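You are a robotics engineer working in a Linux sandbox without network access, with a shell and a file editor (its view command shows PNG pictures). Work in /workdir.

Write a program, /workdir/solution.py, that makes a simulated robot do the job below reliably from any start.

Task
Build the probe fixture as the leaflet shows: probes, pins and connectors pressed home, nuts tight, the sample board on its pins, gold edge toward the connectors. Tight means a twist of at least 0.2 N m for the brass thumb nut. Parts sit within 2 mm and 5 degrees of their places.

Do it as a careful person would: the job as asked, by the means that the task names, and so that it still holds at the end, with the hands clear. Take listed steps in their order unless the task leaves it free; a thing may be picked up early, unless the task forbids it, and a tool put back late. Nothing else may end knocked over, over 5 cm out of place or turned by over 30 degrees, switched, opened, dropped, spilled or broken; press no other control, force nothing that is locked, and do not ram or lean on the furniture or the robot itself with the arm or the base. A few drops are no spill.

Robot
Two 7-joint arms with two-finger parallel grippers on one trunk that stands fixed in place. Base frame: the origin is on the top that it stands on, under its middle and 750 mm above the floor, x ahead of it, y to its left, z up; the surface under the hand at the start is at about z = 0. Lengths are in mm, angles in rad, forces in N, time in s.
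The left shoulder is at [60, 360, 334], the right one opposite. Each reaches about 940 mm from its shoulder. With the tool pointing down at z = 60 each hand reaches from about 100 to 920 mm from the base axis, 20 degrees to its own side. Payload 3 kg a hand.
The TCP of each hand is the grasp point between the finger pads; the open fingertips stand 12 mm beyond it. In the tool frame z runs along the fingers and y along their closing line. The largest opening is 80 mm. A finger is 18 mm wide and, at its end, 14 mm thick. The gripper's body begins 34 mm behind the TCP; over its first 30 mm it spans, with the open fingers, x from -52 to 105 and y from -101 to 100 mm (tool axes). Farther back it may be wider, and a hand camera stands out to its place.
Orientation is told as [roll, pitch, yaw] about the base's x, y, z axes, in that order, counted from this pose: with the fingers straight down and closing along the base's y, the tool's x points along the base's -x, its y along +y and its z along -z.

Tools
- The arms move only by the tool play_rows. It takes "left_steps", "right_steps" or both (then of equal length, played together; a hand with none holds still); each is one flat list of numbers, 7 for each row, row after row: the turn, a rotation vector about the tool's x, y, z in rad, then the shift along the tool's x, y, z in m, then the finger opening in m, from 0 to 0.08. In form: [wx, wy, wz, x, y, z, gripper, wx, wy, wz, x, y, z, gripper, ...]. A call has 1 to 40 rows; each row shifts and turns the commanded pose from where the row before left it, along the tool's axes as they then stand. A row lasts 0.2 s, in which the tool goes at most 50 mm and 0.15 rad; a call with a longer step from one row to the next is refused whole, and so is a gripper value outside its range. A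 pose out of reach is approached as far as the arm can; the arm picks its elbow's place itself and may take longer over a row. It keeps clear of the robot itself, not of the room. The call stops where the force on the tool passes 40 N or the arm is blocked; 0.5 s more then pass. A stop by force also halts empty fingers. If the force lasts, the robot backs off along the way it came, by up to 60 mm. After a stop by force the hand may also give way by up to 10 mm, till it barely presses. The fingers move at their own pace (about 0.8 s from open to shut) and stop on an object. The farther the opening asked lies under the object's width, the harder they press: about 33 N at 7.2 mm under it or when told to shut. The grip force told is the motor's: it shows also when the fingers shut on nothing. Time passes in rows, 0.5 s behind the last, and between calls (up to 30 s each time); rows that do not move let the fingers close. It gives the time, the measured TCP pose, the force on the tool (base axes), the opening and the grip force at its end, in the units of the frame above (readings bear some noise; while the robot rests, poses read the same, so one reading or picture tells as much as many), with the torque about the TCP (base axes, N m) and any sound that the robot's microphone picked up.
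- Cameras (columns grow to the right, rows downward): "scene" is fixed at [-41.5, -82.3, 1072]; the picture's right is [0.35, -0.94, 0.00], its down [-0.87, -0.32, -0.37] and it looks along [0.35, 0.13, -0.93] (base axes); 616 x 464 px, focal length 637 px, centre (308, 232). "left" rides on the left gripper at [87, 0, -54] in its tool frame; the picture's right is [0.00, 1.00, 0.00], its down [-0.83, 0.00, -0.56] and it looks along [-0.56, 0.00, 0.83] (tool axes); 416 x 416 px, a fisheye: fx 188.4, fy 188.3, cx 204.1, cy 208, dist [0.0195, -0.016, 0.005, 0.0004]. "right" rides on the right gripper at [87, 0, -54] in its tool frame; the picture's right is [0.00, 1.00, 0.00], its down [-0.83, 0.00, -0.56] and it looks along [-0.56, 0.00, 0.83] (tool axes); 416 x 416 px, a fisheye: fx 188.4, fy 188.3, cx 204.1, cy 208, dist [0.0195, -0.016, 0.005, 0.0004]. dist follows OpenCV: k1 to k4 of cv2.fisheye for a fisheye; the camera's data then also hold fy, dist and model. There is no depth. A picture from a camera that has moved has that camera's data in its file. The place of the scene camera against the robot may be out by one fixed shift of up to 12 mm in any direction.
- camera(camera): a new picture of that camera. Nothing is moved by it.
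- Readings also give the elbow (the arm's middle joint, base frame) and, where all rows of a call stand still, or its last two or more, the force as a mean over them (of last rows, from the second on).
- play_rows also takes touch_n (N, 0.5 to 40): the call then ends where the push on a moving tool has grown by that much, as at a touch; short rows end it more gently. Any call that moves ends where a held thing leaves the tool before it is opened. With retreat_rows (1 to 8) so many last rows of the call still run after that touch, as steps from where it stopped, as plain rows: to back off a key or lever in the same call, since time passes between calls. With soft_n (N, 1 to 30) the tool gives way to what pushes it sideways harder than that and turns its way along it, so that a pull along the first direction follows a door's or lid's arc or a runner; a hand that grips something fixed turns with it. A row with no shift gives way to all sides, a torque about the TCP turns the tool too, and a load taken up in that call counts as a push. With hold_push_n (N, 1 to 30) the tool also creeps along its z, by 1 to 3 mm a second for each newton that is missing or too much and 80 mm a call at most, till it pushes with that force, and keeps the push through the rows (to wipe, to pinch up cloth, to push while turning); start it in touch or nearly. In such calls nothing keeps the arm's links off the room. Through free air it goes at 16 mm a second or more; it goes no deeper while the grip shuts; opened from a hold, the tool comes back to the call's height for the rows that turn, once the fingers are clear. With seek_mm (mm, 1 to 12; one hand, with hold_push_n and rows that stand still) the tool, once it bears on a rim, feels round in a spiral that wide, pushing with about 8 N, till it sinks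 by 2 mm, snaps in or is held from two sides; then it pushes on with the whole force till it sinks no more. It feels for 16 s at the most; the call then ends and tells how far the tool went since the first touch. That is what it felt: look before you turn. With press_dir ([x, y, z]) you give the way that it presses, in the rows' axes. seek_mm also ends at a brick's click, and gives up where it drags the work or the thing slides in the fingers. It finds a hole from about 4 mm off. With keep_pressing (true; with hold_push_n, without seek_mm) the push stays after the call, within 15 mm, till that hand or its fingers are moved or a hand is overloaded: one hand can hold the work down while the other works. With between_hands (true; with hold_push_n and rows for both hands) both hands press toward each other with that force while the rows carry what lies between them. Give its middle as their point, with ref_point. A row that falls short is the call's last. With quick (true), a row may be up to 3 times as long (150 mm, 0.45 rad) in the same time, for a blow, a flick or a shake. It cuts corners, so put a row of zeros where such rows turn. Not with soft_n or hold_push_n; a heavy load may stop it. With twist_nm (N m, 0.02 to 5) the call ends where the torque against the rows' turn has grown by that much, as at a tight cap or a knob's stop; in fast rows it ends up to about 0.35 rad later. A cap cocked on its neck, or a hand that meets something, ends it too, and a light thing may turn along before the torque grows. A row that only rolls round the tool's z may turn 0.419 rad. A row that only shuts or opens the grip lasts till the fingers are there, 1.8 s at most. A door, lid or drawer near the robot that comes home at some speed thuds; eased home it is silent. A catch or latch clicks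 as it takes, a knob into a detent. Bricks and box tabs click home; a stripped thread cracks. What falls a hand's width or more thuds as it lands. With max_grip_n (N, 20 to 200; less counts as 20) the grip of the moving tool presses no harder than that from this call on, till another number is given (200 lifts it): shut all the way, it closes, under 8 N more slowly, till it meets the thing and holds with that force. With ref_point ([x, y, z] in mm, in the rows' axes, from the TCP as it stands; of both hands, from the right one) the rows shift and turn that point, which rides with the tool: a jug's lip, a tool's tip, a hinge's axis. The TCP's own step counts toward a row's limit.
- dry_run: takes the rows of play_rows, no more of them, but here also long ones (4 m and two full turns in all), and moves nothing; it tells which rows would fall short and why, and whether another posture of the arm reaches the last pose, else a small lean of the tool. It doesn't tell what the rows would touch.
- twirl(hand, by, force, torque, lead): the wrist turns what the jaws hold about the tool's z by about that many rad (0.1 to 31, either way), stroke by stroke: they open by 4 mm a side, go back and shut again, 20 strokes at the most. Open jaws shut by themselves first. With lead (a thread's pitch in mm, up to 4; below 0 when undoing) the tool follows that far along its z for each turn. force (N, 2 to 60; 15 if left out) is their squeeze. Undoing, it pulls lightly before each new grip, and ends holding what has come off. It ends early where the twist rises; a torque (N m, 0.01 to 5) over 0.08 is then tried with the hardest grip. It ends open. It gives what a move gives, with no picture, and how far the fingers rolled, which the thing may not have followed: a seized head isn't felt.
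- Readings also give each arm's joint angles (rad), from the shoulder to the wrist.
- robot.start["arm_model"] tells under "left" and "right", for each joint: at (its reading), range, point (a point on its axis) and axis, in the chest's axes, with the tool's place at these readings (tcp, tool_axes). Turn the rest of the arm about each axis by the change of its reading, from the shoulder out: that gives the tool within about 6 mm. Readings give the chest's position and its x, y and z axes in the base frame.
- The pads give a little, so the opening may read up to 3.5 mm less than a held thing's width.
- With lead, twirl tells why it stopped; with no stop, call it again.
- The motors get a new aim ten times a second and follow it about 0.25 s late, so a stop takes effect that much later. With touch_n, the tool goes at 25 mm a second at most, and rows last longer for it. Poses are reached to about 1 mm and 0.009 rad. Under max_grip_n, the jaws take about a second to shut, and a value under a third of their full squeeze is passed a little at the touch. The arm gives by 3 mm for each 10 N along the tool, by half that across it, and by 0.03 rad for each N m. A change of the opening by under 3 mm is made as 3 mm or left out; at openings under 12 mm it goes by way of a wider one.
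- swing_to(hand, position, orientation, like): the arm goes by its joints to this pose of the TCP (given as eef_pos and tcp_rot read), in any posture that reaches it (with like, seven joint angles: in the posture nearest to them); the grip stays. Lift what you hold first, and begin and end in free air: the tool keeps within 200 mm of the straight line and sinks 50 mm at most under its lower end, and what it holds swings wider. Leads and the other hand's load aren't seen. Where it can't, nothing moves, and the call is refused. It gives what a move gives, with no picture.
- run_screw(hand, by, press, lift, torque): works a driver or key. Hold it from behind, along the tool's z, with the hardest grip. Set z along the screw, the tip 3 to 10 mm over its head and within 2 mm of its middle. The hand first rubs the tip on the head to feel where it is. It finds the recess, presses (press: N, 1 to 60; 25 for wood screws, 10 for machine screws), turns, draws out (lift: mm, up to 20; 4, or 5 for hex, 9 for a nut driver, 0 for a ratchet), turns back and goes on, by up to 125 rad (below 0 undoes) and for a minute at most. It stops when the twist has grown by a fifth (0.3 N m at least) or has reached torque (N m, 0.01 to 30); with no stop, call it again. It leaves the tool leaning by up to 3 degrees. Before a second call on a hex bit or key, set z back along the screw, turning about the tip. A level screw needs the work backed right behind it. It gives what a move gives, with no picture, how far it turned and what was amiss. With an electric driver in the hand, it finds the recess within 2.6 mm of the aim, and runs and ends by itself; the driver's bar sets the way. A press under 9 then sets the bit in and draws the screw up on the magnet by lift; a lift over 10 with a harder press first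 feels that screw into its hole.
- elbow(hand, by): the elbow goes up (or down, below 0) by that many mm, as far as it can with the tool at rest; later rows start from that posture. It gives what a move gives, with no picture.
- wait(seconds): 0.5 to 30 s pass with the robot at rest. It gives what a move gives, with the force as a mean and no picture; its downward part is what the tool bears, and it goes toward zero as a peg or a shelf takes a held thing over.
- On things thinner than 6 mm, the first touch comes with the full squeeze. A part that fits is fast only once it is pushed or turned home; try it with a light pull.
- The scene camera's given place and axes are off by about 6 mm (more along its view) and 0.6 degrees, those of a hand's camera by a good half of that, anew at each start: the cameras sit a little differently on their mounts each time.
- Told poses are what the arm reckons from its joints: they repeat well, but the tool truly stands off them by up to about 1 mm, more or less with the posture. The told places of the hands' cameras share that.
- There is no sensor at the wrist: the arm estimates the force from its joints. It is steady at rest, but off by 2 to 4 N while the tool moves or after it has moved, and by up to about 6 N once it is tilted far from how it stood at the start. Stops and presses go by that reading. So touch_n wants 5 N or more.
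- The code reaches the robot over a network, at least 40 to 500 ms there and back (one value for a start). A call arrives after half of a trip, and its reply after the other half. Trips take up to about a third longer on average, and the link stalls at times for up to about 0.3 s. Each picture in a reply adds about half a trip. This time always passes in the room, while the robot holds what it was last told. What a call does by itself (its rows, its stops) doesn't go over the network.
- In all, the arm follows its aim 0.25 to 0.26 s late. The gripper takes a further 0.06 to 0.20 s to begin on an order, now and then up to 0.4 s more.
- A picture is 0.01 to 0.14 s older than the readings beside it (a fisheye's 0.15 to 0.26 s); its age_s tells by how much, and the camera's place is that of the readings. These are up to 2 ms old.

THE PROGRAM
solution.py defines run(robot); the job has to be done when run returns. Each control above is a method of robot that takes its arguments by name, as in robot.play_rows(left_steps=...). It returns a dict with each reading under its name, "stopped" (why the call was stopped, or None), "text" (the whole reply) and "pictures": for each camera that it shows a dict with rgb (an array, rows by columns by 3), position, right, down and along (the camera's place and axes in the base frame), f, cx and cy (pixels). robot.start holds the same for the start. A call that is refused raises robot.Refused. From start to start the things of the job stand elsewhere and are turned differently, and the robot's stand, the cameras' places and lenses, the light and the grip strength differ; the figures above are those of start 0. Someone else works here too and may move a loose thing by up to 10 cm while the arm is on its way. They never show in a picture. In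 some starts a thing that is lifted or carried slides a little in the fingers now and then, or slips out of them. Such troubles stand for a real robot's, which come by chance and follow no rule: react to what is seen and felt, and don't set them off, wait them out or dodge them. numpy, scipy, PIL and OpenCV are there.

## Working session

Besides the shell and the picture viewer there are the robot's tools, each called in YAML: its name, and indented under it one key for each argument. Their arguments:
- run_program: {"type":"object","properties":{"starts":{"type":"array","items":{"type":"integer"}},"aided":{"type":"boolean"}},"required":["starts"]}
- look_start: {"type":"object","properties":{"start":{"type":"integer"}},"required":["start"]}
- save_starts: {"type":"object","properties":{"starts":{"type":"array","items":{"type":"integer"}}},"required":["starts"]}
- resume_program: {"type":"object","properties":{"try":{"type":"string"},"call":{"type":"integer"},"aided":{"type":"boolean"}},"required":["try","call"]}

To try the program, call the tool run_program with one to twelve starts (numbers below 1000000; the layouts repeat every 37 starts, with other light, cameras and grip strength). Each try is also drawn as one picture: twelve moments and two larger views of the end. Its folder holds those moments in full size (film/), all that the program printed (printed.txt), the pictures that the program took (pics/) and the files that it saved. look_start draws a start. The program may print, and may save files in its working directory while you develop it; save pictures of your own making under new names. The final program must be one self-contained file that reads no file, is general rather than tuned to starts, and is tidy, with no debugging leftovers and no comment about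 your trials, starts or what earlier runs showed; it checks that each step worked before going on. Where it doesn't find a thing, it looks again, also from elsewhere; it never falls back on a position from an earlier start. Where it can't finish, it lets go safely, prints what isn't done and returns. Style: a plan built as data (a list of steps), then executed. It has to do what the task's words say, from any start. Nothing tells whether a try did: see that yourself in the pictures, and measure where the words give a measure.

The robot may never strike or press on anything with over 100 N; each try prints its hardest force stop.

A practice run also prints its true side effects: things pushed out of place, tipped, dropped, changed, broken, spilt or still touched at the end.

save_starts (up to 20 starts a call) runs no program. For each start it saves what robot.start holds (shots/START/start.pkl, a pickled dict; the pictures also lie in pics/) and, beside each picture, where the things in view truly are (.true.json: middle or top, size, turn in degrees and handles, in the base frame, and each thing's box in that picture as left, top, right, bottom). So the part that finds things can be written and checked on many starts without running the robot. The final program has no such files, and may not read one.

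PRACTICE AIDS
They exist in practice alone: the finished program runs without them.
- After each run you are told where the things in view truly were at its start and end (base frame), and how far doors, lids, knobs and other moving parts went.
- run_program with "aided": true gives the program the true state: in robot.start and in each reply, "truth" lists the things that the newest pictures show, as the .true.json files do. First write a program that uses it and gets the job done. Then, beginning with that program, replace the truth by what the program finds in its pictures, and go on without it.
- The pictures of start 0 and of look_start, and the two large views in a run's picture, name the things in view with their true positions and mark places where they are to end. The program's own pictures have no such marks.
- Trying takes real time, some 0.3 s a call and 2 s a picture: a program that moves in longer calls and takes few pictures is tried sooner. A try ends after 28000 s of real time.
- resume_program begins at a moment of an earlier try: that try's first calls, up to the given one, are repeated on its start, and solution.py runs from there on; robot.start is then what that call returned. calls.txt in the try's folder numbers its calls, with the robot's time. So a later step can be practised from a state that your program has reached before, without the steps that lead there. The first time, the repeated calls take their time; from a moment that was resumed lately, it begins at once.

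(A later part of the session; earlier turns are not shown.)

```bash
cd /workdir/w; cat src/40_view.py src/50_match.py
```

```text
# ---------------------------------------------------------------- pictures

def pick_up(image, pixels):
    """The image's values at fractional pixel places; zero outside it."""
    flat = np.float32(pixels).reshape(-1, 2)
    padded = np.vstack([flat, np.zeros((1024 - len(flat) % 1024, 2), np.float32)]).reshape(-1, 1024, 2)
    values = cv2.remap(image, padded, None, cv2.INTER_LINEAR)
    return values.reshape(-1, *image.shape[2:])[:len(flat)].reshape(pixels.shape[:-1] + image.shape[2:])


def blur(image, width):
    return cv2.GaussianBlur(image, (0, 0), width) if width else image


def eye_of(picture):
    axes = np.array([picture["right"], picture["down"], picture["along"]]).T
    return Pose(Rotation.from_matrix(axes).as_matrix(), picture["position"])


class View:
    """One picture of a hand's fisheye camera, with the place that it was taken from."""

    def __init__(self, picture, eye, white=(190, 190, 190)):
        self.eye, self.rgb, self.white = eye, np.float32(picture["rgb"]), np.float32(white)
        self.focal = np.float32([picture["f"], picture["fy"]])
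        self.centre = np.float32([picture["cx"], picture["cy"]])
        self.dist = [float(k) for k in picture["dist"]]
        height, width = self.rgb.shape[:2]
        self.pixels = np.float32(np.dstack(np.meshgrid(np.arange(width), np.arange(height))))
        self.clear = np.float32(length(self.pixels - self.centre) < 0.485 * width)
        self.maps, self.bare = {}, self

    def project(self, points):
        q = (np.float32(points) - np.float32(self.eye.p)) @ np.float32(self.eye.R)
        across = np.hypot(q[..., 0], q[..., 1]) + 1e-6
        angle = np.arctan2(across, q[..., 2])
        square, (k1, k2, k3, k4) = angle * angle, self.dist
        bent = angle * (1 + square * (k1 + square * (k2 + square * (k3 + square * k4))))
        return q[..., :2] * (bent / across)[..., None] * self.focal + self.centre

    def rays(self, pixels):
        flat = (pixels - self.centre) / self.focal
        angle = bent = length(flat)[..., None]
        for _ in range(3):
            angle = bent / (1 + sum(k * angle ** (2 * i + 2) for i, k in enumerate(self.dist)))
        return np.concatenate([unit(flat) * np.sin(angle), np.cos(angle)], -1) @ self.eye.R.T

    def cover(self, shape, pose, grow=1.5):
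        """Leaves out the part of the picture that this shape hides; the whole is kept as bare."""
        self.bare = copy(self)
        coarse = self.pixels[1::3, 1::3]
        inward = pose.inverse()
        far = inward(self.eye.p + 1000 * self.rays(coarse.reshape(-1, 2)))
        free = np.isinf(shape.entries(inward(self.eye.p), far, grow)).all(1).reshape(coarse.shape[:2])
        self.clear = self.clear * (cv2.resize(np.float32(free), self.clear.shape[::-1]) > 0.7)

    def sees(self, points):
        return pick_up(self.clear, self.project(points)) > 0.99

    def lines(self, width):
        """The direction of the local edge, as a doubled angle; of length one on a clear edge."""
        if "lines" not in self.maps:
            log = np.log(self.rgb + 10)
            gx, gy = (cv2.Scharr(log, -1, *d, scale=1 / 32) for d in ((1, 0), (0, 1)))
            xx, yy, xy = (gx * gx).mean(-1), (gy * gy).mean(-1), (gx * gy).mean(-1)
            self.maps["lines"] = np.dstack([xx - yy, 2 * xy]) / (xx + yy + FAINT_EDGE ** 2)[..., None]
        if ("lines", width) not in self.maps:
            self.maps["lines", width] = blur(self.maps["lines"], width)
        return self.maps["lines", width]

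    def busy(self, width):
        """How rich in edges each pixel's surroundings are."""
        if ("busy", width) not in self.maps:
            self.maps["busy", width] = blur(length(self.lines(1.0)), width)
        return self.maps["busy", width]

    def colour(self, name, width=0):
        """How well each pixel has the named colour, from zero to one."""
        if name not in self.maps:
            red, blue, red_leeway, blue_leeway, least, most = COLOURS[name]
            log = np.log((self.rgb + 10) / (self.white + 10))
            off = (((log[..., 0] - log[..., 1] - red) / red_leeway) ** 2
                   + ((log[..., 2] - log[..., 1] - blue) / blue_leeway) ** 2)
            light = np.exp(log.max(-1))
            self.maps[name] = 1 / (1 + off ** 3 + (least / light) ** 10 + (light / most) ** 10)
        if (name, width) not in self.maps:
            self.maps[name, width] = blur(self.maps[name], width)
        return self.maps[name, width]


@dataclass(eq=False)
class Thing:
    shape: Shape
    pose: Pose
    kind: Kind = None
    stance: Stance = None
    score: float = 1.0
    seat: Pose = None

    @property
    def middle(self):
        return self.pose(self.shape.middle)

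    def gap(self, points):
        return self.shape.gap(self.pose.inverse()(points))


def unhidden(view, points, things):
    """Which points the view shows, with these things in the way."""
    seen = view.sees(points)
    ways = unit(points - view.eye.p)
    for thing in things:
        near = seen & (length(np.cross(ways, thing.middle - view.eye.p)) < thing.shape.radius)
        if near.any():
            inward = thing.pose.inverse()
            seen[near] = (thing.shape.entries(inward(view.eye.p), inward(points[near]), -0.4) >= 1).all(1)
    return seen


def trace(view, shape, pose, others=()):
    """The visible edge points of a placed shape, their pixels, the normals there and their edges' numbers."""
    points, directions, facing = shape.outline(pose.inverse()(view.eye.p)[None])
    points, directions = pose(points[facing]), directions[facing] @ pose.R.T
    pixels = view.project(points)
    along = view.project(points + directions) - pixels
    scale = view.focal[0] / length(points - view.eye.p)
    keep = unhidden(view, points, [Thing(shape, pose), *others]) & (length(along) > 0.25 * scale)
    return points[keep], pixels[keep], unit(along[keep])[:, ::-1] * [-1, 1], shape.groups[facing[0]][keep]


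def edge_offsets(view, pixels, normals, window):
    """How far along each normal the picture's edge lies, and how clear it is there."""
    places = np.arange(-int(5 * window) - 2, int(5 * window) + 3) / 2
    profile = pick_up(view.rgb, pixels[:, None] + places[:, None] * normals[:, None])
    change = profile[:, 2:] - profile[:, :-2]
    slope = length(change)
    clearness = np.tanh(slope / (length(profile[:, 1:-1]) + 20) / (2 * FAINT_EDGE))
    left, middle, right = slope[:, :-2], slope[:, 1:-1], slope[:, 2:]
    merit = ((middle >= left) & (middle > right)) * (clearness * slope ** 0.3)[:, 1:-1]
    best = np.argmax(merit * np.exp(-0.5 * (places[2:-2] / window) ** 2), 1)
    at = np.arange(len(best)), best
    nudge = 0.25 * (right - left)[at] / (2 * middle - left - right + 1e-6)[at]
    offsets = places[2:-2][best] + np.clip(nudge, -0.5, 0.5)
    lines = pick_up(view.lines(0), pixels + offsets[:, None] * normals)
    return offsets, np.clip(agreement(lines, normals), 0, 1) * (merit[at] > 0)


def agreement(lines, normals):
    nx, ny = normals[..., 0], normals[..., 1]
    return lines[..., 0] * (nx * nx - ny * ny) + lines[..., 1] * 2 * nx * ny


def fit(shape, pose, views, doubt, others=(), axes=np.eye(3), pivot=None):
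    """Moves a pose till the shape's edges lie on those of the views.

    doubt tells how far it may be off: three turns about the pivot and three shifts, in the given axes.
    """
    pivot = pose(shape.middle) if pivot is None else pivot
    doubt, moved = np.array(doubt, float), np.zeros(6)
    for window in (2.5, 1.8, 1.2, 0.9, 0.9):
        normal, target = np.eye(6), -moved
        for view in views:
            points, pixels, normals, _ = trace(view, shape, pose, others)
            if len(points) < 4:
                continue
            offsets, clearness = edge_offsets(view, pixels, normals, window)
            pull = ((view.project(points[:, None] + np.eye(3) / 2) - pixels[:, None]) * normals[:, None]).sum(-1) * 2
            slopes = np.hstack([np.cross(points - pivot, pull) @ axes, pull @ axes]) * doubt
            weights = clearness / (1 + (offsets / (0.6 * window)) ** 2) / window ** 2
            normal = normal + slopes.T @ (slopes * weights[:, None])
            target = target + slopes.T @ (offsets * weights)
        step = np.linalg.solve(normal, target)
        moved += step
        vector, shift = (step * doubt).reshape(2, 3) @ axes.T
        pose, pivot = pose.turned(vector, pivot) + shift, pivot + shift
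    return pose


def weighted(views, middles):
    """Each view with the numbers of the places that it is among the nearest to, and its weight for them."""
    ranges = np.array([length(middles - view.eye.p) for view in views])
    for view, row in zip(views, ranges):
        near = np.flatnonzero(row < 400)
        row[near] *= np.where(view.sees(middles[near]), 1, 3)
    for view, weight in zip(views, (ranges.min(0) / ranges) ** 2):
        near = np.flatnonzero(weight > 0.4)
        for start in range(0, len(near), 2000):
            yield view, near[start:start + 2000], weight[near[start:start + 2000]]


def colour_share(shape, R, middles, views, width, count=20):
    """For many poses at once: how much of the shape's colours the views show there."""
    shares = 1.0
    for name in dict.fromkeys(shape.tints):
        spots = shape.spots[shape.tints == name] - np.float32(shape.middle)
        spots = spots[np.linspace(0, len(spots) - 1, min(len(spots), count)).astype(int)]
        sums = np.zeros((2, len(R)))
        for view, at, weight in weighted(views, middles):
            pixels = view.project(spots @ np.float32(R[at]).transpose(0, 2, 1) + middles[at, None])
            seen = pick_up(view.clear, pixels)
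            sums[:, at] += weight * np.array([pick_up(view.colour(name, width), pixels) * seen, 0.8 * seen + 0.2]).sum(2)
        shares = shares * (sums[0] / sums[1] + (0 if name == shape.solids[0].colour else 0.7))
    return shares


def edge_share(shape, R, middles, views, width, count):
    """For many poses at once: how well about so many points of the shape's edges match the views."""
    sums = np.zeros((2, len(R)))
    for view, at, weight in weighted(views, middles):
        axes = np.float32(R[at]).transpose(0, 2, 1)
        origin = np.float32(middles[at] - R[at] @ shape.middle)[:, None]
        eyes = ((np.float32(view.eye.p) - origin) @ np.float32(R[at]))[:, 0]
        points, directions, facing = shape.outline(eyes, 1 + len(shape.edges) // count)
        pixels = view.project(points @ axes + origin)
        along = unit(view.project((points + directions) @ axes + origin) - pixels)
        seen = facing * pick_up(view.clear, pixels)
        agreed = -agreement(pick_up(view.lines(width), pixels), along)
        sums[:, at] += weight * np.array([agreed * seen, 0.8 * seen + 0.2 * facing]).sum(2)
    return sums[0] / (sums[1] + 1e-6) + 0.1


def match(thing, views, others=()):
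    """How well a placed thing explains the views, from zero to one. A missing edge or colour weighs heavily."""
    shape, pose = thing.shape, thing.pose
    edges, colours, most = np.zeros((2, shape.groups[-1] + 1)), {}, 0
    for view in views:
        weight = (100 / length(view.eye.p - thing.middle)) ** 2
        _, pixels, normals, groups = trace(view, shape, pose, others)
        offsets, clearness = edge_offsets(view, pixels, normals, 1.0)
        np.add.at(edges[0], groups, weight * clearness * np.exp(-0.7 * offsets ** 2))
        np.add.at(edges[1], groups, weight)
        most = max(most, len(groups) / len(shape.edges))
        tints, fronts = shape.tints_seen(pose.inverse()(view.eye.p))
        spots, seen = pose(shape.spots), unhidden(view, pose(fronts), others)
        for name in set(tints[seen]) - {""}:
            shown = pick_up(view.colour(name), view.project(spots[seen & (tints == name)]))
            colours[name] = colours.get(name, 0) + weight * np.array([shown.sum(), len(shown)])
    if not colours or not edges.any():
        return 0.0
    shares = [(np.sqrt(got * total).sum() / total.sum()) ** 2 for got, total in (edges, np.transpose(list(colours.values())))]
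    return np.prod(shares) * min(1, most / 0.15) / thing.kind.shown


def calibrate(pictures):
    """From pictures of an open hand: its camera's place in the tool frame, and the gripper's colour."""
    view = View({**pictures[0], "rgb": np.median([picture["rgb"] for picture in pictures], 0)}, MOUNT)
    shifts = np.array(list(product(np.arange(-10, 10.1, 1.0), repeat=3)))
    tried = PADS, np.tile(np.eye(3), (len(shifts), 1, 1)), PADS.middle + shifts, [view], 1.0
    rough = Pose(p=shifts[np.argmax(edge_share(*tried, 100) * colour_share(*tried))])
    pads = fit(PADS, rough, [view], [0.004] * 3 + [3] * 3, pivot=MOUNT.p)
    return pads.inverse() @ MOUNT, pick_up(blur(view.rgb, 5), view.project(np.array([22, 0, -52])))


# ---------------------------------------------------------------- finding things

SURE, LIKELY = 0.41, 0.28


def nearest(views, point, count=4):
    """The views that show a point best."""
    ranked = sorted((view for view in views if view.sees(point)), key=lambda view: length(view.eye.p - point))
    return [view for view in ranked[:count] if length(view.eye.p - point) < 2.4 * length(ranked[0].eye.p - point)]


def best_apart(scores, points, apart, count):
    """The numbers of the best scores whose points lie apart."""
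    chosen, scores = [], scores.copy()
    while len(chosen) < count and len(scores) and scores.max() > 0:
        chosen.append(scores.argmax())
        scores[length(points - points[chosen[-1]]) < apart] = 0
    return chosen


def seen_from_all(views, points, image_of):
    """The mean, over the nearest views, of what a map made from each view shows at the points."""
    sums = np.zeros((2, len(points)))
    for view, at, weight in weighted(views, points):
        pixels = view.project(points[at])
        sums[:, at] += weight * pick_up(view.clear, pixels) * np.array([pick_up(image_of(view), pixels), 1 + 0 * at])
    return sums[0] / (sums[1] + 0.05)


def promising(shape, middles, views, others):
    """The free places where the views show the shape's main colour and some edges; lone patches first."""
    reach, tint = min(12, round(np.sort(shape.halves[0])[1] / 3, 1)), shape.solids[0].colour
    merit = seen_from_all(views, middles, lambda view: view.colour(tint, reach))
    merit *= np.tanh(8 * seen_from_all(views, middles, lambda view: view.busy(2.5 * reach)))
    middles, merit = middles[merit > 0.12], merit[merit > 0.12]
    if shape.radius < 50 and len(middles):
        merit *= 1.1 - seen_from_all(views, middles, lambda view: view.colour(tint, 12))
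    middles = middles[np.argsort(-merit)]
    for other in others:
        near = np.flatnonzero(length(middles - other.middle) < other.shape.radius + 4)
        middles = np.delete(middles, near[other.gap(middles[near]) < 2], 0)
    return middles[:8000 if tint in ("grey", "steel") else 1200]


def polish(shape, stance, R, middles, views, step):
    """Improves rough poses by trying many around each of them, in ever smaller steps."""
    free = np.array([stance.lean, stance.lean, stance.period > 0, 1, 1, 1.5 * (stance.level is None)])
    trials = np.random.default_rng(0).normal(size=(int(20 * free.sum()), 6)) * free
    trials[0] = 0
    for size in step * np.array([0.8, 0.55, 0.35, 0.2]):
        tried_R = turn(trials[:, :3] * size / shape.radius) @ R[:, None]
        tried_middles = middles[:, None] + trials[:, 3:] * size
        tried = shape, tried_R.reshape(-1, 3, 3), tried_middles.reshape(-1, 3), views, round(1 + size) / 2
        best = np.arange(len(R)), (edge_share(*tried, 130) * colour_share(*tried)).reshape(len(R), -1).argmax(1)
        R, middles = tried_R[best], tried_middles[best]
    return [Pose(axes, middle - axes @ shape.middle) for axes, middle in zip(R, middles)]


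def settle(thing, views, others, shift=3.0):
    """Fits a resting thing to the views, and scores it anew."""
    lean, rise = 0.1 * thing.stance.lean, shift if thing.stance.level is None else 0.7
    thing.pose = fit(thing.shape, thing.pose, views, [lean, lean, 0.2, shift, shift, rise], others)
    thing.score = match(thing, views, others)
    return thing


def straighten(thing):
    """Lays a thing that is nearly level quite level. A round one is turned so that its y axis is level."""
    pose, axis = thing.pose, thing.pose.R[:, 2]
    if thing.kind.round and abs(axis[2]) < 0.999:
        level = unit(np.cross(Z, axis))
        pose = Pose(np.array([np.cross(level, axis), level, axis]).T, pose.p)
    tilt = min((tilt_of(way) for way in (*pose.R.T, *-pose.R.T) if way[2] > 0.5), key=length)
    thing.pose = pose.turned(-tilt, thing.middle) if length(tilt) * thing.shape.radius < 1.6 else pose
    return thing


def search(kind, stance, count, views, area, levels, others):
    """Candidates for a kind of thing in one stance, in an area (least and most x, then y), at about these levels."""
    shape = kind.shape.from_above(stance.axes)
    step = float(np.clip(shape.radius / 9, 2.5, 7))
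    lift = -((kind.shape.cloud - shape.middle) @ stance.axes.T)[:, 2].min()
    heights = lift + np.array(levels if stance.level is None else [stance.level])
    middles = np.array(list(product(spread(*area[:2], step), spread(*area[2:], step), heights)))
    yaws = spread(-stance.period / 2, stance.period / 2, 1.8 * step / shape.radius)
    middles = promising(shape, middles, views, others)
    if not len(middles):
        return []
    R, middles = np.tile(turn(yaws[:, None] * Z) @ stance.axes, (len(middles), 1, 1)), np.repeat(middles, len(yaws), 0)
    width = round(step) / 2
    if len(R) > 5000:
        rough = (colour_share(shape, R, middles, views, width, 8) if shape.radius > 50
                 else edge_share(shape, R, middles, views, width, 24))
        kept = np.argsort(-rough)[:5000]
        R, middles = R[kept], middles[kept]
    scores = colour_share(shape, R, middles, views, width) * edge_share(shape, R, middles, views, width, 100)
    keys = np.hstack([middles * [1, 1, 0.3], R[:, :, 0] * shape.radius / 2, R[:, :, 2] * shape.radius / 2])
    best = best_apart(scores, keys, 3.5 * step, 2 * count + (2 if shape.radius > 50 else 12))
    poses = polish(shape, stance, R[best], middles[best], views, step) if best else []
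    if kind.round and 0 < stance.period and abs(stance.axes[2, 2]) < 0.1:
        poses += [pose.turned(np.pi * Z, pose(shape.middle)) for pose in poses[:2 * count]]
    things = [Thing(kind.shape, pose, kind, stance) for pose in poses]
    return [settle(thing, nearest(views, thing.middle), others) for thing in things]


def overlap(one, other):
    """Whether two things claim the same space."""
    if length(one.middle - other.middle) > one.shape.radius + other.shape.radius:
        return False
    return any((b.gap(a.pose(a.shape.core)) < 0).mean() > 0.2 for a, b in ((one, other), (other, one)))


def certain(thing, views):
    """Whether a thing matches well, and was seen from near enough for its size."""
    return thing.score >= SURE and any(length(view.eye.p - thing.middle) < 170 + 1.5 * thing.shape.radius for view in views)


def find(kind, count, views, area, levels, others, stances, plausible):
    """Plausible things of a kind, best first. Later stances are tried only while fewer than count are certain."""
    candidates, best = [], []
    for stance in stances:
        sure = [thing for thing in best if certain(thing, views)]
        if len(sure) >= count:
            break
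        candidates += filter(plausible, search(kind, stance, count - len(sure), views, area, levels, [*others, *sure]))
        best = []
        for thing in sorted(candidates, key=lambda thing: -thing.score):
            if thing.score >= LIKELY and len(best) < count + 2 and not any(overlap(thing, t) for t in [*best, *others]):
                best.append(thing)
    for view in views:
        view.maps.clear()
    return sorted(best, key=lambda thing: not certain(thing, views))


def find_bulky(views, area):
    """Points on what else stands on the table: dark bins, which are tall, and cloth."""
    xs, ys = spread(*area[:2], 8), spread(*area[2:], 8)
    grid = np.array(list(product(xs, ys, [40.0])))
    dark, cloth = (seen_from_all(views, grid, lambda view: view.colour(name)) for name in ("black", "cloth"))
    taken = cv2.morphologyEx(np.uint8(dark + cloth > 0.55).reshape(len(xs), -1), cv2.MORPH_OPEN, np.ones((6, 6)))
    count, labels = cv2.connectedComponents(taken)
    patches = [labels.ravel() == label for label in range(1, count)]
    return np.vstack([np.zeros((0, 3))] + [grid[patch] + rise * Z for patch in patches
                                           for rise in ((5, 40, 75) if dark[patch].mean() > 0.2 else (5,))])
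```

```bash
cd /workdir/w; cat src/60_arm.py src/70_plan.py
```

```text
# ---------------------------------------------------------------- the arms

CARRY, ROLL = 160, 0.41

# Outer points of the hand and the wrist, and how far each must stay from the other arm's column and from the mast.
BULGES = np.array([(0, 100, -70), (0, -100, -70), (105, 0, -70), (0, 0, -207)])
BULGE_ROOM = np.array([(122, 68), (122, 68), (122, 68), (194, 98)])


class Mishap(Exception):
    """Something went otherwise than planned; the step can be tried again."""


class Arm:
    """One arm: where it is and where it is told to be, what it holds, and its camera."""

    def __init__(self, robot, side):
        self.robot, self.side, self.sign = robot, side, 1 if side == "left" else -1
        self.shoulder = np.add(robot.start["arm_model"][side]["point"][0], robot.start["chest position"])
        self.rest = Pose(tool_axes(0), self.shoulder + [200, 380 * self.sign, 6])
        self.columns = np.array([self.shoulder[:2] * [1, -1] - [14, 0], [self.shoulder[0] - 100, 0]])
        self.read(robot.start)
        self.aim, self.opening = self.pose, 80
        self.mount, self.white = MOUNT, None
        self.held, self.grip = None, None
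        self.shunned = []

    def read(self, reply):
        roll, pitch, yaw = reply[f"{self.side}_tcp_rot"]
        self.pose = Pose(tool_axes(yaw, pitch, roll), reply[f"{self.side}_eef_pos"])
        self.gap, self.joints = reply[f"{self.side}_opening"], reply[f"{self.side}_joint angles"]

    @property
    def resting(self):
        return length(self.aim.p - self.rest.p) < 10

    def bearing(self, pose):
        """The tool's tilt, its yaw without the tilt, and how far that yaw is from the middle of the wrist's range."""
        tilt = tilt_of(-pose.R[:, 2])
        x, y, _ = pose.p - self.shoulder
        middle = np.arctan2(y, x) - self.sign * np.pi / 4
        twist = wrap(Pose(turn(-tilt) @ pose.R).yaw + np.pi - middle)
        return tilt, middle + twist, twist

    def strain(self, pose):
        """How hard it is to come down to a pose: near zero at ease, large at a limit of the joints."""
        tilt, _, twist = self.bearing(pose)
        down = pose.R[:, 2]
        wrists = pose.p + np.linspace(0, max(0, CARRY - pose.p[2]), 4)[:, None] * Z - 207 * down - self.shoulder
        spans = np.hypot(wrists @ down, length(np.cross(wrists, down)) - 88)
        room = length(pose(BULGES)[:, None, :2] - self.columns) - BULGE_ROOM
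        excess = [(215 - spans.min()) / 14, (spans.max() - 675) / 12, (abs(twist) - 2.1) / 0.2, (20 - room.min()) / 6]
        failed = sum(np.exp(-(length(pose.p - other.p) / 35) ** 2 - (angle_between(pose, other) / 0.45) ** 2)
                     for other in self.shunned)
        return np.exp(np.minimum(excess, 9)).sum() + 10 * failed + 0.1 * abs(twist)

    def route(self, target, height):
        """Poses that lead up, across and over the target, around the shoulder and within the wrist's range."""
        ends = []
        for pose in (self.aim, target):
            tilt, yaw, _ = self.bearing(pose)
            ends.append([*pose.p[:2] - self.shoulder[:2], max(pose.p[2], height), yaw, *tilt])
        ends = np.array(ends)
        change, nearest_end = ends[1] - ends[0], min(330, *length(ends[:, :2]))
        count = int(max(length(change[:3]) / 44, (abs(change[3]) + length(change[4:])) / 0.14)) + 2
        poses = []
        for x, y, z, yaw, *tilt in np.linspace(*ends, count):
            flat = np.array([x, y]) * max(1, nearest_end / np.hypot(x, y))
            poses.append(Pose(turn(tilt) @ tool_axes(yaw), [*flat + self.shoulder[:2], z]))
        return [poses[0], *poses, poses[-1]]

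    def rows(self, poses, step, swing):
        """Rows that lead through the poses, none longer than step and swing. A mere roll may be as long as ROLL."""
        rows = []
        for start, end in zip([self.aim, *poses], poses):
            vector, shift = turn_of(start.R.T @ end.R), start.R.T @ (end.p - start.p)
            rolls = length(shift) < 0.9 and length(vector[:2]) < 0.05
            count = int(max(length(shift) / step, length(vector) / max(swing, ROLL * rolls))) + 1
            rows += [[*vector / count, *turn(-vector * i / count) @ shift / count / 1000, self.opening / 1000]
                     for i in range(count)]
        return np.array(rows)

    def steps(self, rows):
        return {f"{self.side}_steps": rows.ravel().tolist()}

    def reaches(self, poses):
        rows = self.rows(poses[:-1][::1 + len(poses) // 12] + poses[-1:], 200, 1.5)
        return "fall short" not in self.robot.dry_run(**self.steps(rows))["text"]

    def play(self, poses, step=46, **options):
        """Leads the tool through the poses. Tells whether one of the options stopped it, and what was heard."""
        rows, end = self.rows(poses, step, 0.145), poses[-1]
        for part in np.array_split(rows, (len(rows) + 39) // 40):
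            reply = self.robot.play_rows(**self.steps(part), **options)
            self.read(reply)
            short = "out of reach" in reply["text"]
            if reply["stopped"] or short:
                break
        if reply["stopped"] or short or "hold_push_n" in options:
            self.aim = self.pose
        elif length(end.p - self.aim.p) > 20:
            self.aim = end.turned(beyond(turn_of(self.pose.R @ end.R.T), 0.012), end.p) + beyond(self.pose.p - end.p, 0.8)
        else:
            self.aim = end
        if self.held:
            self.held.pose = self.pose @ self.grip.pose.inverse()
            if self.gap < self.grip.width / 2:
                thing, self.held = self.held, None
                thing.score = 0
                raise Mishap(f"the {thing.kind.name} slipped out of the fingers")
        if short or (reply["stopped"] and not options):
            self.shunned.append(end)
            raise Mishap(f"the {self.side} arm {'fell short' if short else 'was stopped on its way'}")
        return bool(reply["stopped"]), reply["text"]

    def unwind(self, height):
        """Rises, and brings the elbow back over the line from the shoulder to the hand."""
        self.play([self.aim + max(0, height - self.aim.p[2]) * Z])
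        _, yaw, twist = self.bearing(self.aim)
        like = np.array(self.joints) * [0, 1, 0, 1, 1, 1, 0]
        like[[0, 6]] = self.sign * np.array([twist - yaw, twist]) - np.pi / 4
        angles = Rotation.from_matrix(self.aim.R @ tool_axes(0)).as_euler("xyz")
        try:
            self.read(self.robot.swing_to(hand=self.side, position=self.aim.p.tolist(), orientation=angles.tolist(), like=like.tolist()))
        except self.robot.Refused as refusal:
            print(f"The {self.side} arm keeps its posture: {refusal}")

    def go(self, target, **options):
        return self.play([target, target], **options)

    def open(self, opening):
        self.opening, self.held = min(80, opening), None
        self.play([self.aim])

    def shut(self):
        self.opening = 0
        self.play([self.aim])

    def press(self, force, **options):
        """Pushes straight down with this force. Tells what was heard."""
        return self.play([self.aim] * 8, hold_push_n=force, press_dir=(-self.aim.R[2]).tolist(), **options)[1]

    def shoot(self):
        return self.robot.camera(camera=self.side)["pictures"][self.side], self.pose, round(self.gap)

    def view(self, picture, pose, gap):
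        view = View(picture, pose @ self.mount, self.white)
        view.cover(hand(gap, gap), pose, grow=0.5)
        return view

    def look(self):
        return self.view(*self.shoot())


# ---------------------------------------------------------------- choosing grips

TOO_HARD = 25
FIXED = "base", "tray"

# One way to have a part in hand: the part's pose, and by how much the fingers open around it.
Hold = namedtuple("Hold", "cost arm grip pose play")


class Surroundings:
    """What stands near a place, as points, to tell how cramped the hand would be there."""

    def __init__(self, place, things, bulky):
        groups = [(thing.pose(thing.shape.cloud), 1.3 if thing.kind.name in FIXED else 2.0 if thing.seat else 3.0, thing)
                  for thing in things if length(thing.middle - place) < thing.shape.radius + 300] + [(bulky, 8.0, None)]
        groups = [(points[(length((points - place)[:, :2]) < 260) & (points[:, 2] > place[2] - 70)], *rest)
                  for points, *rest in groups]
        self.points = np.vstack([points for points, _, _ in groups])
        self.owners = np.repeat(np.arange(len(groups)), [len(points) for points, _, _ in groups])
        self.margins, self.things = np.array([group[1] for group in groups]), [group[2] for group in groups]

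    def costs(self, shape, tool):
        """For each neighbour, a cost that grows as the hand comes near it."""
        points = tool.inverse()(self.points)
        depth, across = points[:, 2], length(points[:, :2])
        near = (depth < 25) & (across < np.where(depth < -20, 135, 75))
        gaps = np.full(len(self.things), 100.0)
        np.minimum.at(gaps, self.owners[near], shape.gap(points[near]))
        costs = 4 * np.exp(-gaps / self.margins)
        costs[-1] = min(costs[-1], 10)
        return costs

    def cramp(self, shape, tool):
        return self.costs(shape, tool).sum() + np.exp(min(9, -shape.lowest(tool) / 0.7))


def tilt_cost(tool):
    return 3 * max(0, 1 + tool.R[2, 2]) ** 0.5 + (TOO_HARD if tool.R[2, 2] > -0.6 else 0)


def holds(arms, grip, poses, surroundings, plays):
    """For each arm that can, the cheapest way to have a part in this grip at one of the poses."""
    best = {}
    for pose in poses:
        tool = pose @ grip.pose
        if tilt_cost(tool) > TOO_HARD:
            continue
        costs = {arm: arm.strain(tool) + tilt_cost(tool) + 0.3 * arm.resting for arm in arms}
        for rank, play in enumerate(plays):
            hopeful = [arm for arm in arms if costs[arm] + rank < (best[arm].cost if arm in best else TOO_HARD)]
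            cramp = hopeful and surroundings.cramp(hand(grip.width, grip.width + play), tool)
            for arm in hopeful:
                if costs[arm] + rank + cramp < (best[arm].cost if arm in best else TOO_HARD):
                    best[arm] = Hold(costs[arm] + rank + cramp, arm, grip, pose, play)
    return list(best.values())


def snatch(arms, thing, surroundings):
    """The cheapest hold of any sort, straight or askew, by which a cramped part can at least be taken out."""
    cloud, (long, *_, high) = thing.pose(thing.shape.cloud), thing.shape.halves[0]
    line = long * X if long > high else high * Z

    def hold(values):
        along, across, back, yaw, pitch, roll = values
        R = turn(yaw * Z) @ tool_axes(0, pitch, roll)
        tool = Pose(R, thing.pose(thing.shape.middle + np.sin(along) * line) + R @ [7 * np.sin(across), 0, -2 - 5.5 * np.sin(back)])
        x, y, z = tool.inverse()(cloud).T
        between = y[(abs(x) < 11) & (z < 14)]
        tool, width = tool + R[:, 1] * (between.min() + between.max()) / 2, round(np.ptp(between)) + 1
        closing = abs(R[:, 1] @ thing.pose.R)
        skew = np.arccos(min(1, max(length(closing[:2]), closing[2]) if thing.kind.round else closing.max()))
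        cost = (20 * skew ** 2 + np.sin(along) ** 2 + np.sin(across) ** 2 + np.sin(back) + width / 12 + tilt_cost(tool)
                + surroundings.cramp(hand(width - 4, width + 3), tool) + TOO_HARD * (width > 70))
        grip = Grip(thing.pose.inverse() @ tool, width, None)
        return min((Hold(cost + arm.strain(tool), arm, grip, thing.pose, 4) for arm in arms), key=lambda one: one.cost), values

    random = np.random.default_rng(0)
    tried = [hold(random.normal(size=6) * [2, 2, 2, 9, 0.35, 0.15]) for _ in range(600)]
    for size in (0.4, 0.25, 0.15, 0.1, 0.05):
        tried = sorted(tried, key=lambda trial: trial[0].cost)[:12]
        tried += [hold(values + size * random.normal(size=6) * [2, 2, 2, 1, 0.6, 0.4]) for _, values in tried * 15]
    return min((one for one, _ in tried), key=lambda one: one.cost)


def meeting(giver, given, taker, taken, twins):
    """Where two arms can hold one part in these grips: the cost, the giver's pose, and the part's twin for the taker."""
    best = TOO_HARD, None, None
    giving, taking = hand(given.width, given.width + 7), hand(taken.width, taken.width + 10)
    for twin in twins:
        other = given.pose.inverse() @ twin @ taken.pose
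        if giving.gap(other(taking.cloud[:400])).min() < 0.5 or giving.gap(other(taking.cloud[400:])).min() < 3:
            continue
        toward = unit(Z - other.R[:, 2]) * -giver.sign
        side = unit(np.cross(toward, X if abs(toward[0]) < 0.9 else Y))
        for swing, roll in product((0, 0.5, -0.5), np.arange(12) * np.pi / 6):
            R = turn(swing * Z) @ turn(roll * Y) @ np.array([side, toward, np.cross(side, toward)])
            tool = Pose(R, (350, 0, 260))
            cost = sum(arm.strain(pose) + 2 * (1 + pose.R[2, 2]) ** 2 for arm, pose in ((giver, tool), (taker, tool @ other)))
            best = min(best, (cost + abs(swing), tool, twin), key=lambda choice: choice[0])
    return best


# How a part gets to its seat: straight, through the other hand (with place and tool), or by way of a free spot.
Way = namedtuple("Way", "cost thing pick place tool twin", defaults=(None, None, None))


def best_way(arms, thing, seat, at_thing, at_seat, bound):
    """The cheapest way to bring a thing to the seat, if one costs less than the bound."""
    kind, best, picks, places = thing.kind, Way(bound, None, None), [], []
    here, there = ([pose @ twin for twin in kind.twins] for pose in (thing.pose, seat))
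    for grip in kind.grips:
        if grip.cost + 1 > best.cost:
            break
        taken, put = holds(arms, grip, here, at_thing, (13, 7)), holds(arms, grip, there, at_seat, (7,))
        picks, places = picks + taken, places + put
        for pick, place in product(taken, put):
            if pick.arm is place.arm and grip.cost + pick.cost + place.cost < best.cost:
                best = Way(grip.cost + pick.cost + place.cost, thing, pick, place)
    pairs = [(4 + pick.cost + pick.grip.cost + place.cost + place.grip.cost, pick, place)
             for pick, place in product(picks, places) if pick.arm is not place.arm and kind.shape.radius < 50]
    for cost, pick, place in sorted(pairs, key=lambda pair: pair[0])[:1500]:
        if cost + 1 > best.cost:
            break
        extra, tool, twin = meeting(pick.arm, pick.grip, place.arm, place.grip, kind.twins[::3] if kind.round else kind.twins)
        if tool and cost + extra < best.cost:
            best = Way(cost + extra, thing, pick, place, tool, twin)
    for pick in picks:
        if 15 + pick.cost + pick.grip.cost < best.cost:
            best = Way(15 + pick.cost + pick.grip.cost, thing, pick)
    if best.cost > 20 and kind.shape.radius < 50:
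        pick = snatch(arms, thing, at_thing)
        best = min(best, Way(17 + pick.cost, thing, pick), key=lambda way: way.cost)
    return best
```

```bash
cd /workdir/w; cat src/80_bench.py
```

```text
# ---------------------------------------------------------------- keeping track of the table

TABLE = 70, 540, -540, 660
LARGE = "base", "leaflet", "plate", "board", "tray"


class Unfinished(Exception):
    """The job can't be finished."""


def assembly(parts):
    """The base with these parts seated on it, as one kind of thing. Where the plate is on, that is its main body."""
    parts = sorted(parts, key=lambda part: part.kind.name != "plate")
    solids = [solid._replace(middle=part.seat(solid.middle)) for part in parts for solid in part.shape.solids]
    first = sum(part.kind.name == "plate" for part in parts)
    return replace(KINDS["base"], shape=Shape(*solids[:first], *BASE.solids, *solids[first:], step=4), shown=1 - len(parts) / 60)


class Bench:
    """The arms and what is known of the things before them. A thing with a score of zero is lost."""

    def __init__(self, robot):
        self.arms = [Arm(robot, "right"), Arm(robot, "left")]
        self.things, self.bulky = [], np.zeros((0, 3))

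    def known(self, name=None, but=None):
        adrift = not any(t.score > 0 and t.kind.name == "base" for t in self.things)
        return [t for t in self.things if t.score > 0 and not (t.seat and adrift) and t is not but and name in (None, t.kind.name)]

    @property
    def base(self):
        return self.known("base")[0]

    def surroundings(self, place, but=None):
        carried = [arm.held for arm in self.arms]
        return Surroundings(place, [thing for thing in self.known(but=but) if thing not in carried], self.bulky)

    def path(self, arm, target, lowest=CARRY):
        """The lowest route to the target that keeps the hand and its load off the leaflet."""
        points = hand(80, 80).cloud[::12]
        if arm.held:
            points = np.vstack([points, arm.grip.pose.inverse()(arm.held.shape.cloud[::5])])
        for height in (lowest, lowest + 60, lowest + 140):
            route = arm.route(target, height)
            if all(leaflet.gap(pose(points)).min() > 15 for leaflet in self.known("leaflet") for pose in route):
                break
        return [*route, target, target]

    def park(self, arm, lowest=CARRY):
        if not arm.resting:
            arm.play(self.path(arm, arm.rest, lowest))

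    def try_travel(self, arm, target, onward=(), alone=True):
        """Takes the arm to the target, if it reaches that and the poses that follow."""
        for other in self.arms:
            if alone and other is not arm:
                self.park(other)
        if abs(arm.joints[2]) > 0.6:
            arm.unwind(CARRY)
        path = self.path(arm, target)
        if not arm.reaches([*path, *onward]):
            arm.shunned.append([target, *onward][-1])
            return False
        arm.play(path)
        return True

    def travel(self, arm, target, onward=(), alone=True):
        if not self.try_travel(arm, target, onward, alone):
            raise Mishap(f"the {arm.side} arm doesn't reach the place in that posture")

    def look_at(self, point, earlier=()):
        """A list with a close view of a point, from a side that the earlier views leave out, if a hand gets there."""
        near, options, lowest = self.surroundings(point + 60 * Z), [], 92 if self.known("base") else 120
        for yaw, pitch, far in product(np.arange(12) * np.pi / 6, (0, 0.35), (90, 130, 180)):
            R = tool_axes(yaw, pitch)
            pose = Pose(R, point - R @ [58 - 0.53 * far, 0, far])
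            cost = far / 30 + pitch + near.cramp(hand(80, 80), pose + -20 * Z) + TOO_HARD * (pose.p[2] < lowest)
            cost += sum(5 * np.exp(-length(pose(MOUNT.p) - view.eye.p) / 50) for view in earlier)
            for arm in self.arms:
                effort = length(pose.p - arm.aim.p) / 300 + 0.5 * abs(arm.bearing(pose)[1] - arm.bearing(arm.aim)[1])
                options.append((cost + effort + arm.strain(pose) + 100 * bool(arm.held), arm, pose))
        for _, arm, pose in sorted(options, key=lambda option: option[0])[:8]:
            arm.opening = 0 if arm.held else 80
            if self.try_travel(arm, pose):
                return [arm.look()]
        return []

    def sweep(self, shift=0):
        """Views of the whole table, taken with the free hands."""
        views = []
        for arm in [arm for arm in self.arms if not arm.held]:
            shots, arm.opening = [], 80
            for i, y in enumerate(np.arange(590, 140, -110) if arm.sign > 0 else np.arange(-510, 160, 110)):
                if self.try_travel(arm, Pose(tool_axes(0, 0.2), (315 + 90 * ((i + shift) % 2), y, CARRY))):
                    shots.append(arm.shoot())
            if arm.white is None:
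                arm.mount, arm.white = calibrate([picture for picture, _, _ in shots])
            views += [arm.view(*shot) for shot in shots]
        return views

    def missing(self, kind):
        return kind.count - len(self.known(kind.name))

    def note(self, thing):
        thing.kind = KINDS[thing.kind.name]
        thing.shape = LEAFLET_STAND if thing.kind.name == "leaflet" else thing.kind.shape
        self.things.append(straighten(thing))

    def locate(self, kinds, views, area, levels):
        """Notes the missing things of these kinds that the views show: first those that are easy to tell."""
        for kind, tray in product(kinds, self.known("tray")):
            for place in kind.racks:
                thing = Thing(kind.shape, tray.pose @ Pose(p=place), kind, Stance(np.eye(3), 0, 0, place[2]))
                if self.missing(kind) and not any(overlap(thing, other) for other in self.known()):
                    if settle(thing, nearest(views, thing.middle), self.known(), 1.0).score > 0.33:
                        self.note(thing)
        for easy, kind in product((True, False), kinds):
            stances = kind.stances[:1] if easy else kind.stances
            where = (400, 640, -400, 400) if kind.name == "leaflet" else area
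            for thing in find(kind, self.missing(kind), views, where, levels, self.known(), stances, self.bears):
                if self.missing(kind) and certain(thing, views):
                    self.note(thing)
                elif self.missing(kind) and not easy:
                    self.look_closer(thing, views)

    def bears(self, thing):
        """Whether there is something for the thing to rest on."""
        cloud = thing.pose(thing.shape.cloud)
        return (cloud[:, 2].min() < 5 or thing.kind.name in LARGE or any(other.gap(cloud).min() < 4 for other in self.known())
                or any(length(self.bulky - thing.middle) < 30))

    def look_closer(self, thing, views):
        """Notes a doubtful thing as closer views show it, if they do."""
        found = [thing]
        if thing.kind.name != "leaflet":
            for _ in range(2):
                views += self.look_at(thing.middle, views)
            area, level = around(thing.middle, 25), thing.shape.lowest(thing.pose)
            found = find(thing.kind, 1, views, area, [level], self.known(), thing.kind.stances, self.bears)
        for thing in found[:1]:
            self.note(thing)

    def hunt(self, kind, place):
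        """Looks for one more thing of a kind, near a place and then ever farther from it."""
        place, views, missing = np.array([*place[:2], 20]), [], self.missing(kind)
        levels = (12, 45, 80) if kind.name in LARGE else (4, 37, 70)[:2 + any(t.seat for t in self.known("plate"))]
        for reach, ring, count in ((50, 0, 2), (170, 90, 4), (330, 220, 6), (1200, 0, 0)):
            for angle in np.arange(count) * 2 * np.pi / max(1, count):
                spot = place + ring * np.array([np.cos(angle), np.sin(angle), 0])
                views += self.look_at(np.clip(spot, (130, -480, 0), (460, 600, 50)), views)
            views += [] if count else self.sweep(1)
            area = np.clip(around(place, reach), np.repeat(TABLE[::2], 2), np.repeat(TABLE[1::2], 2))
            self.locate([kind], views, area, levels)
            if self.missing(kind) < missing:
                return
        raise Unfinished(f"the {kind.name} wasn't found")

    def survey(self):
        for arm in self.arms:
            self.park(arm, lowest=340)
        views = self.sweep()
        self.bulky = find_bulky(views, (90, 620, -700, 800))
        self.locate([KINDS[name] for name in LARGE], views, TABLE, [17])
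        if not self.known("base"):
            self.hunt(KINDS["base"], (300, 100))
        area = TABLE
        for tray in self.known("tray"):
            area = np.clip(around(tray.middle, 260), (70, 70, -700, -700), (540, 540, 700, 700))
            for x, y in ((-55, 10), (-55, 90), (55, 90), (55, 10)):
                views += self.look_at(tray.pose((x, y, 15)), views)
        self.locate([kind for kind in KINDS.values() if kind.name not in LARGE], views, area, [5])
        for kind in KINDS.values():
            while kind.grips and self.missing(kind):
                self.hunt(kind, self.known("tray")[0].pose((0, 70, 0)) if self.known("tray") else (350, -100))

    def find_lost(self):
        """Looks again for whatever is no longer where it was thought to be."""
        for thing in sorted((t for t in self.things if t.score == 0), key=lambda thing: thing.kind.name != "base"):
            self.hunt(assembly([t for t in self.things if t.seat]) if thing.kind.name == "base" else thing.kind, thing.middle)
            self.things.remove(thing)
            self.move_base(self.base.pose)

    def move_base(self, pose):
        self.base.pose = pose
        for thing in self.things:
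            if thing.seat:
                thing.pose = pose @ thing.seat

    def check_base(self, view, but=None):
        """Fits the base to a new view."""
        cover = [plate for plate in self.known("plate", but) if plate.seat]
        kind, others = assembly(cover), [t for t in self.known(but=self.base) if t not in cover]
        level = Pose(turn(self.base.pose.yaw * Z), self.base.pose.p * [1, 1, 0])
        tried = []
        for step in (0, 3, 8):
            rough = polish(kind.shape, FLAT, level.R[None], level(kind.shape.middle)[None], [view], step)[0] if step else level
            pose = fit(kind.shape, rough, [view], [0, 0, 0.02, 2, 2, 0.4], others)
            tried.append((match(Thing(kind.shape, pose, kind), [view], others), pose))
            if tried[-1][0] > SURE:
                break
        score, pose = max(tried, key=lambda trial: trial[0])
        if score < 0.23:
            self.base.score = 0
            raise Mishap("the base isn't where it was")
        self.move_base(pose)
```

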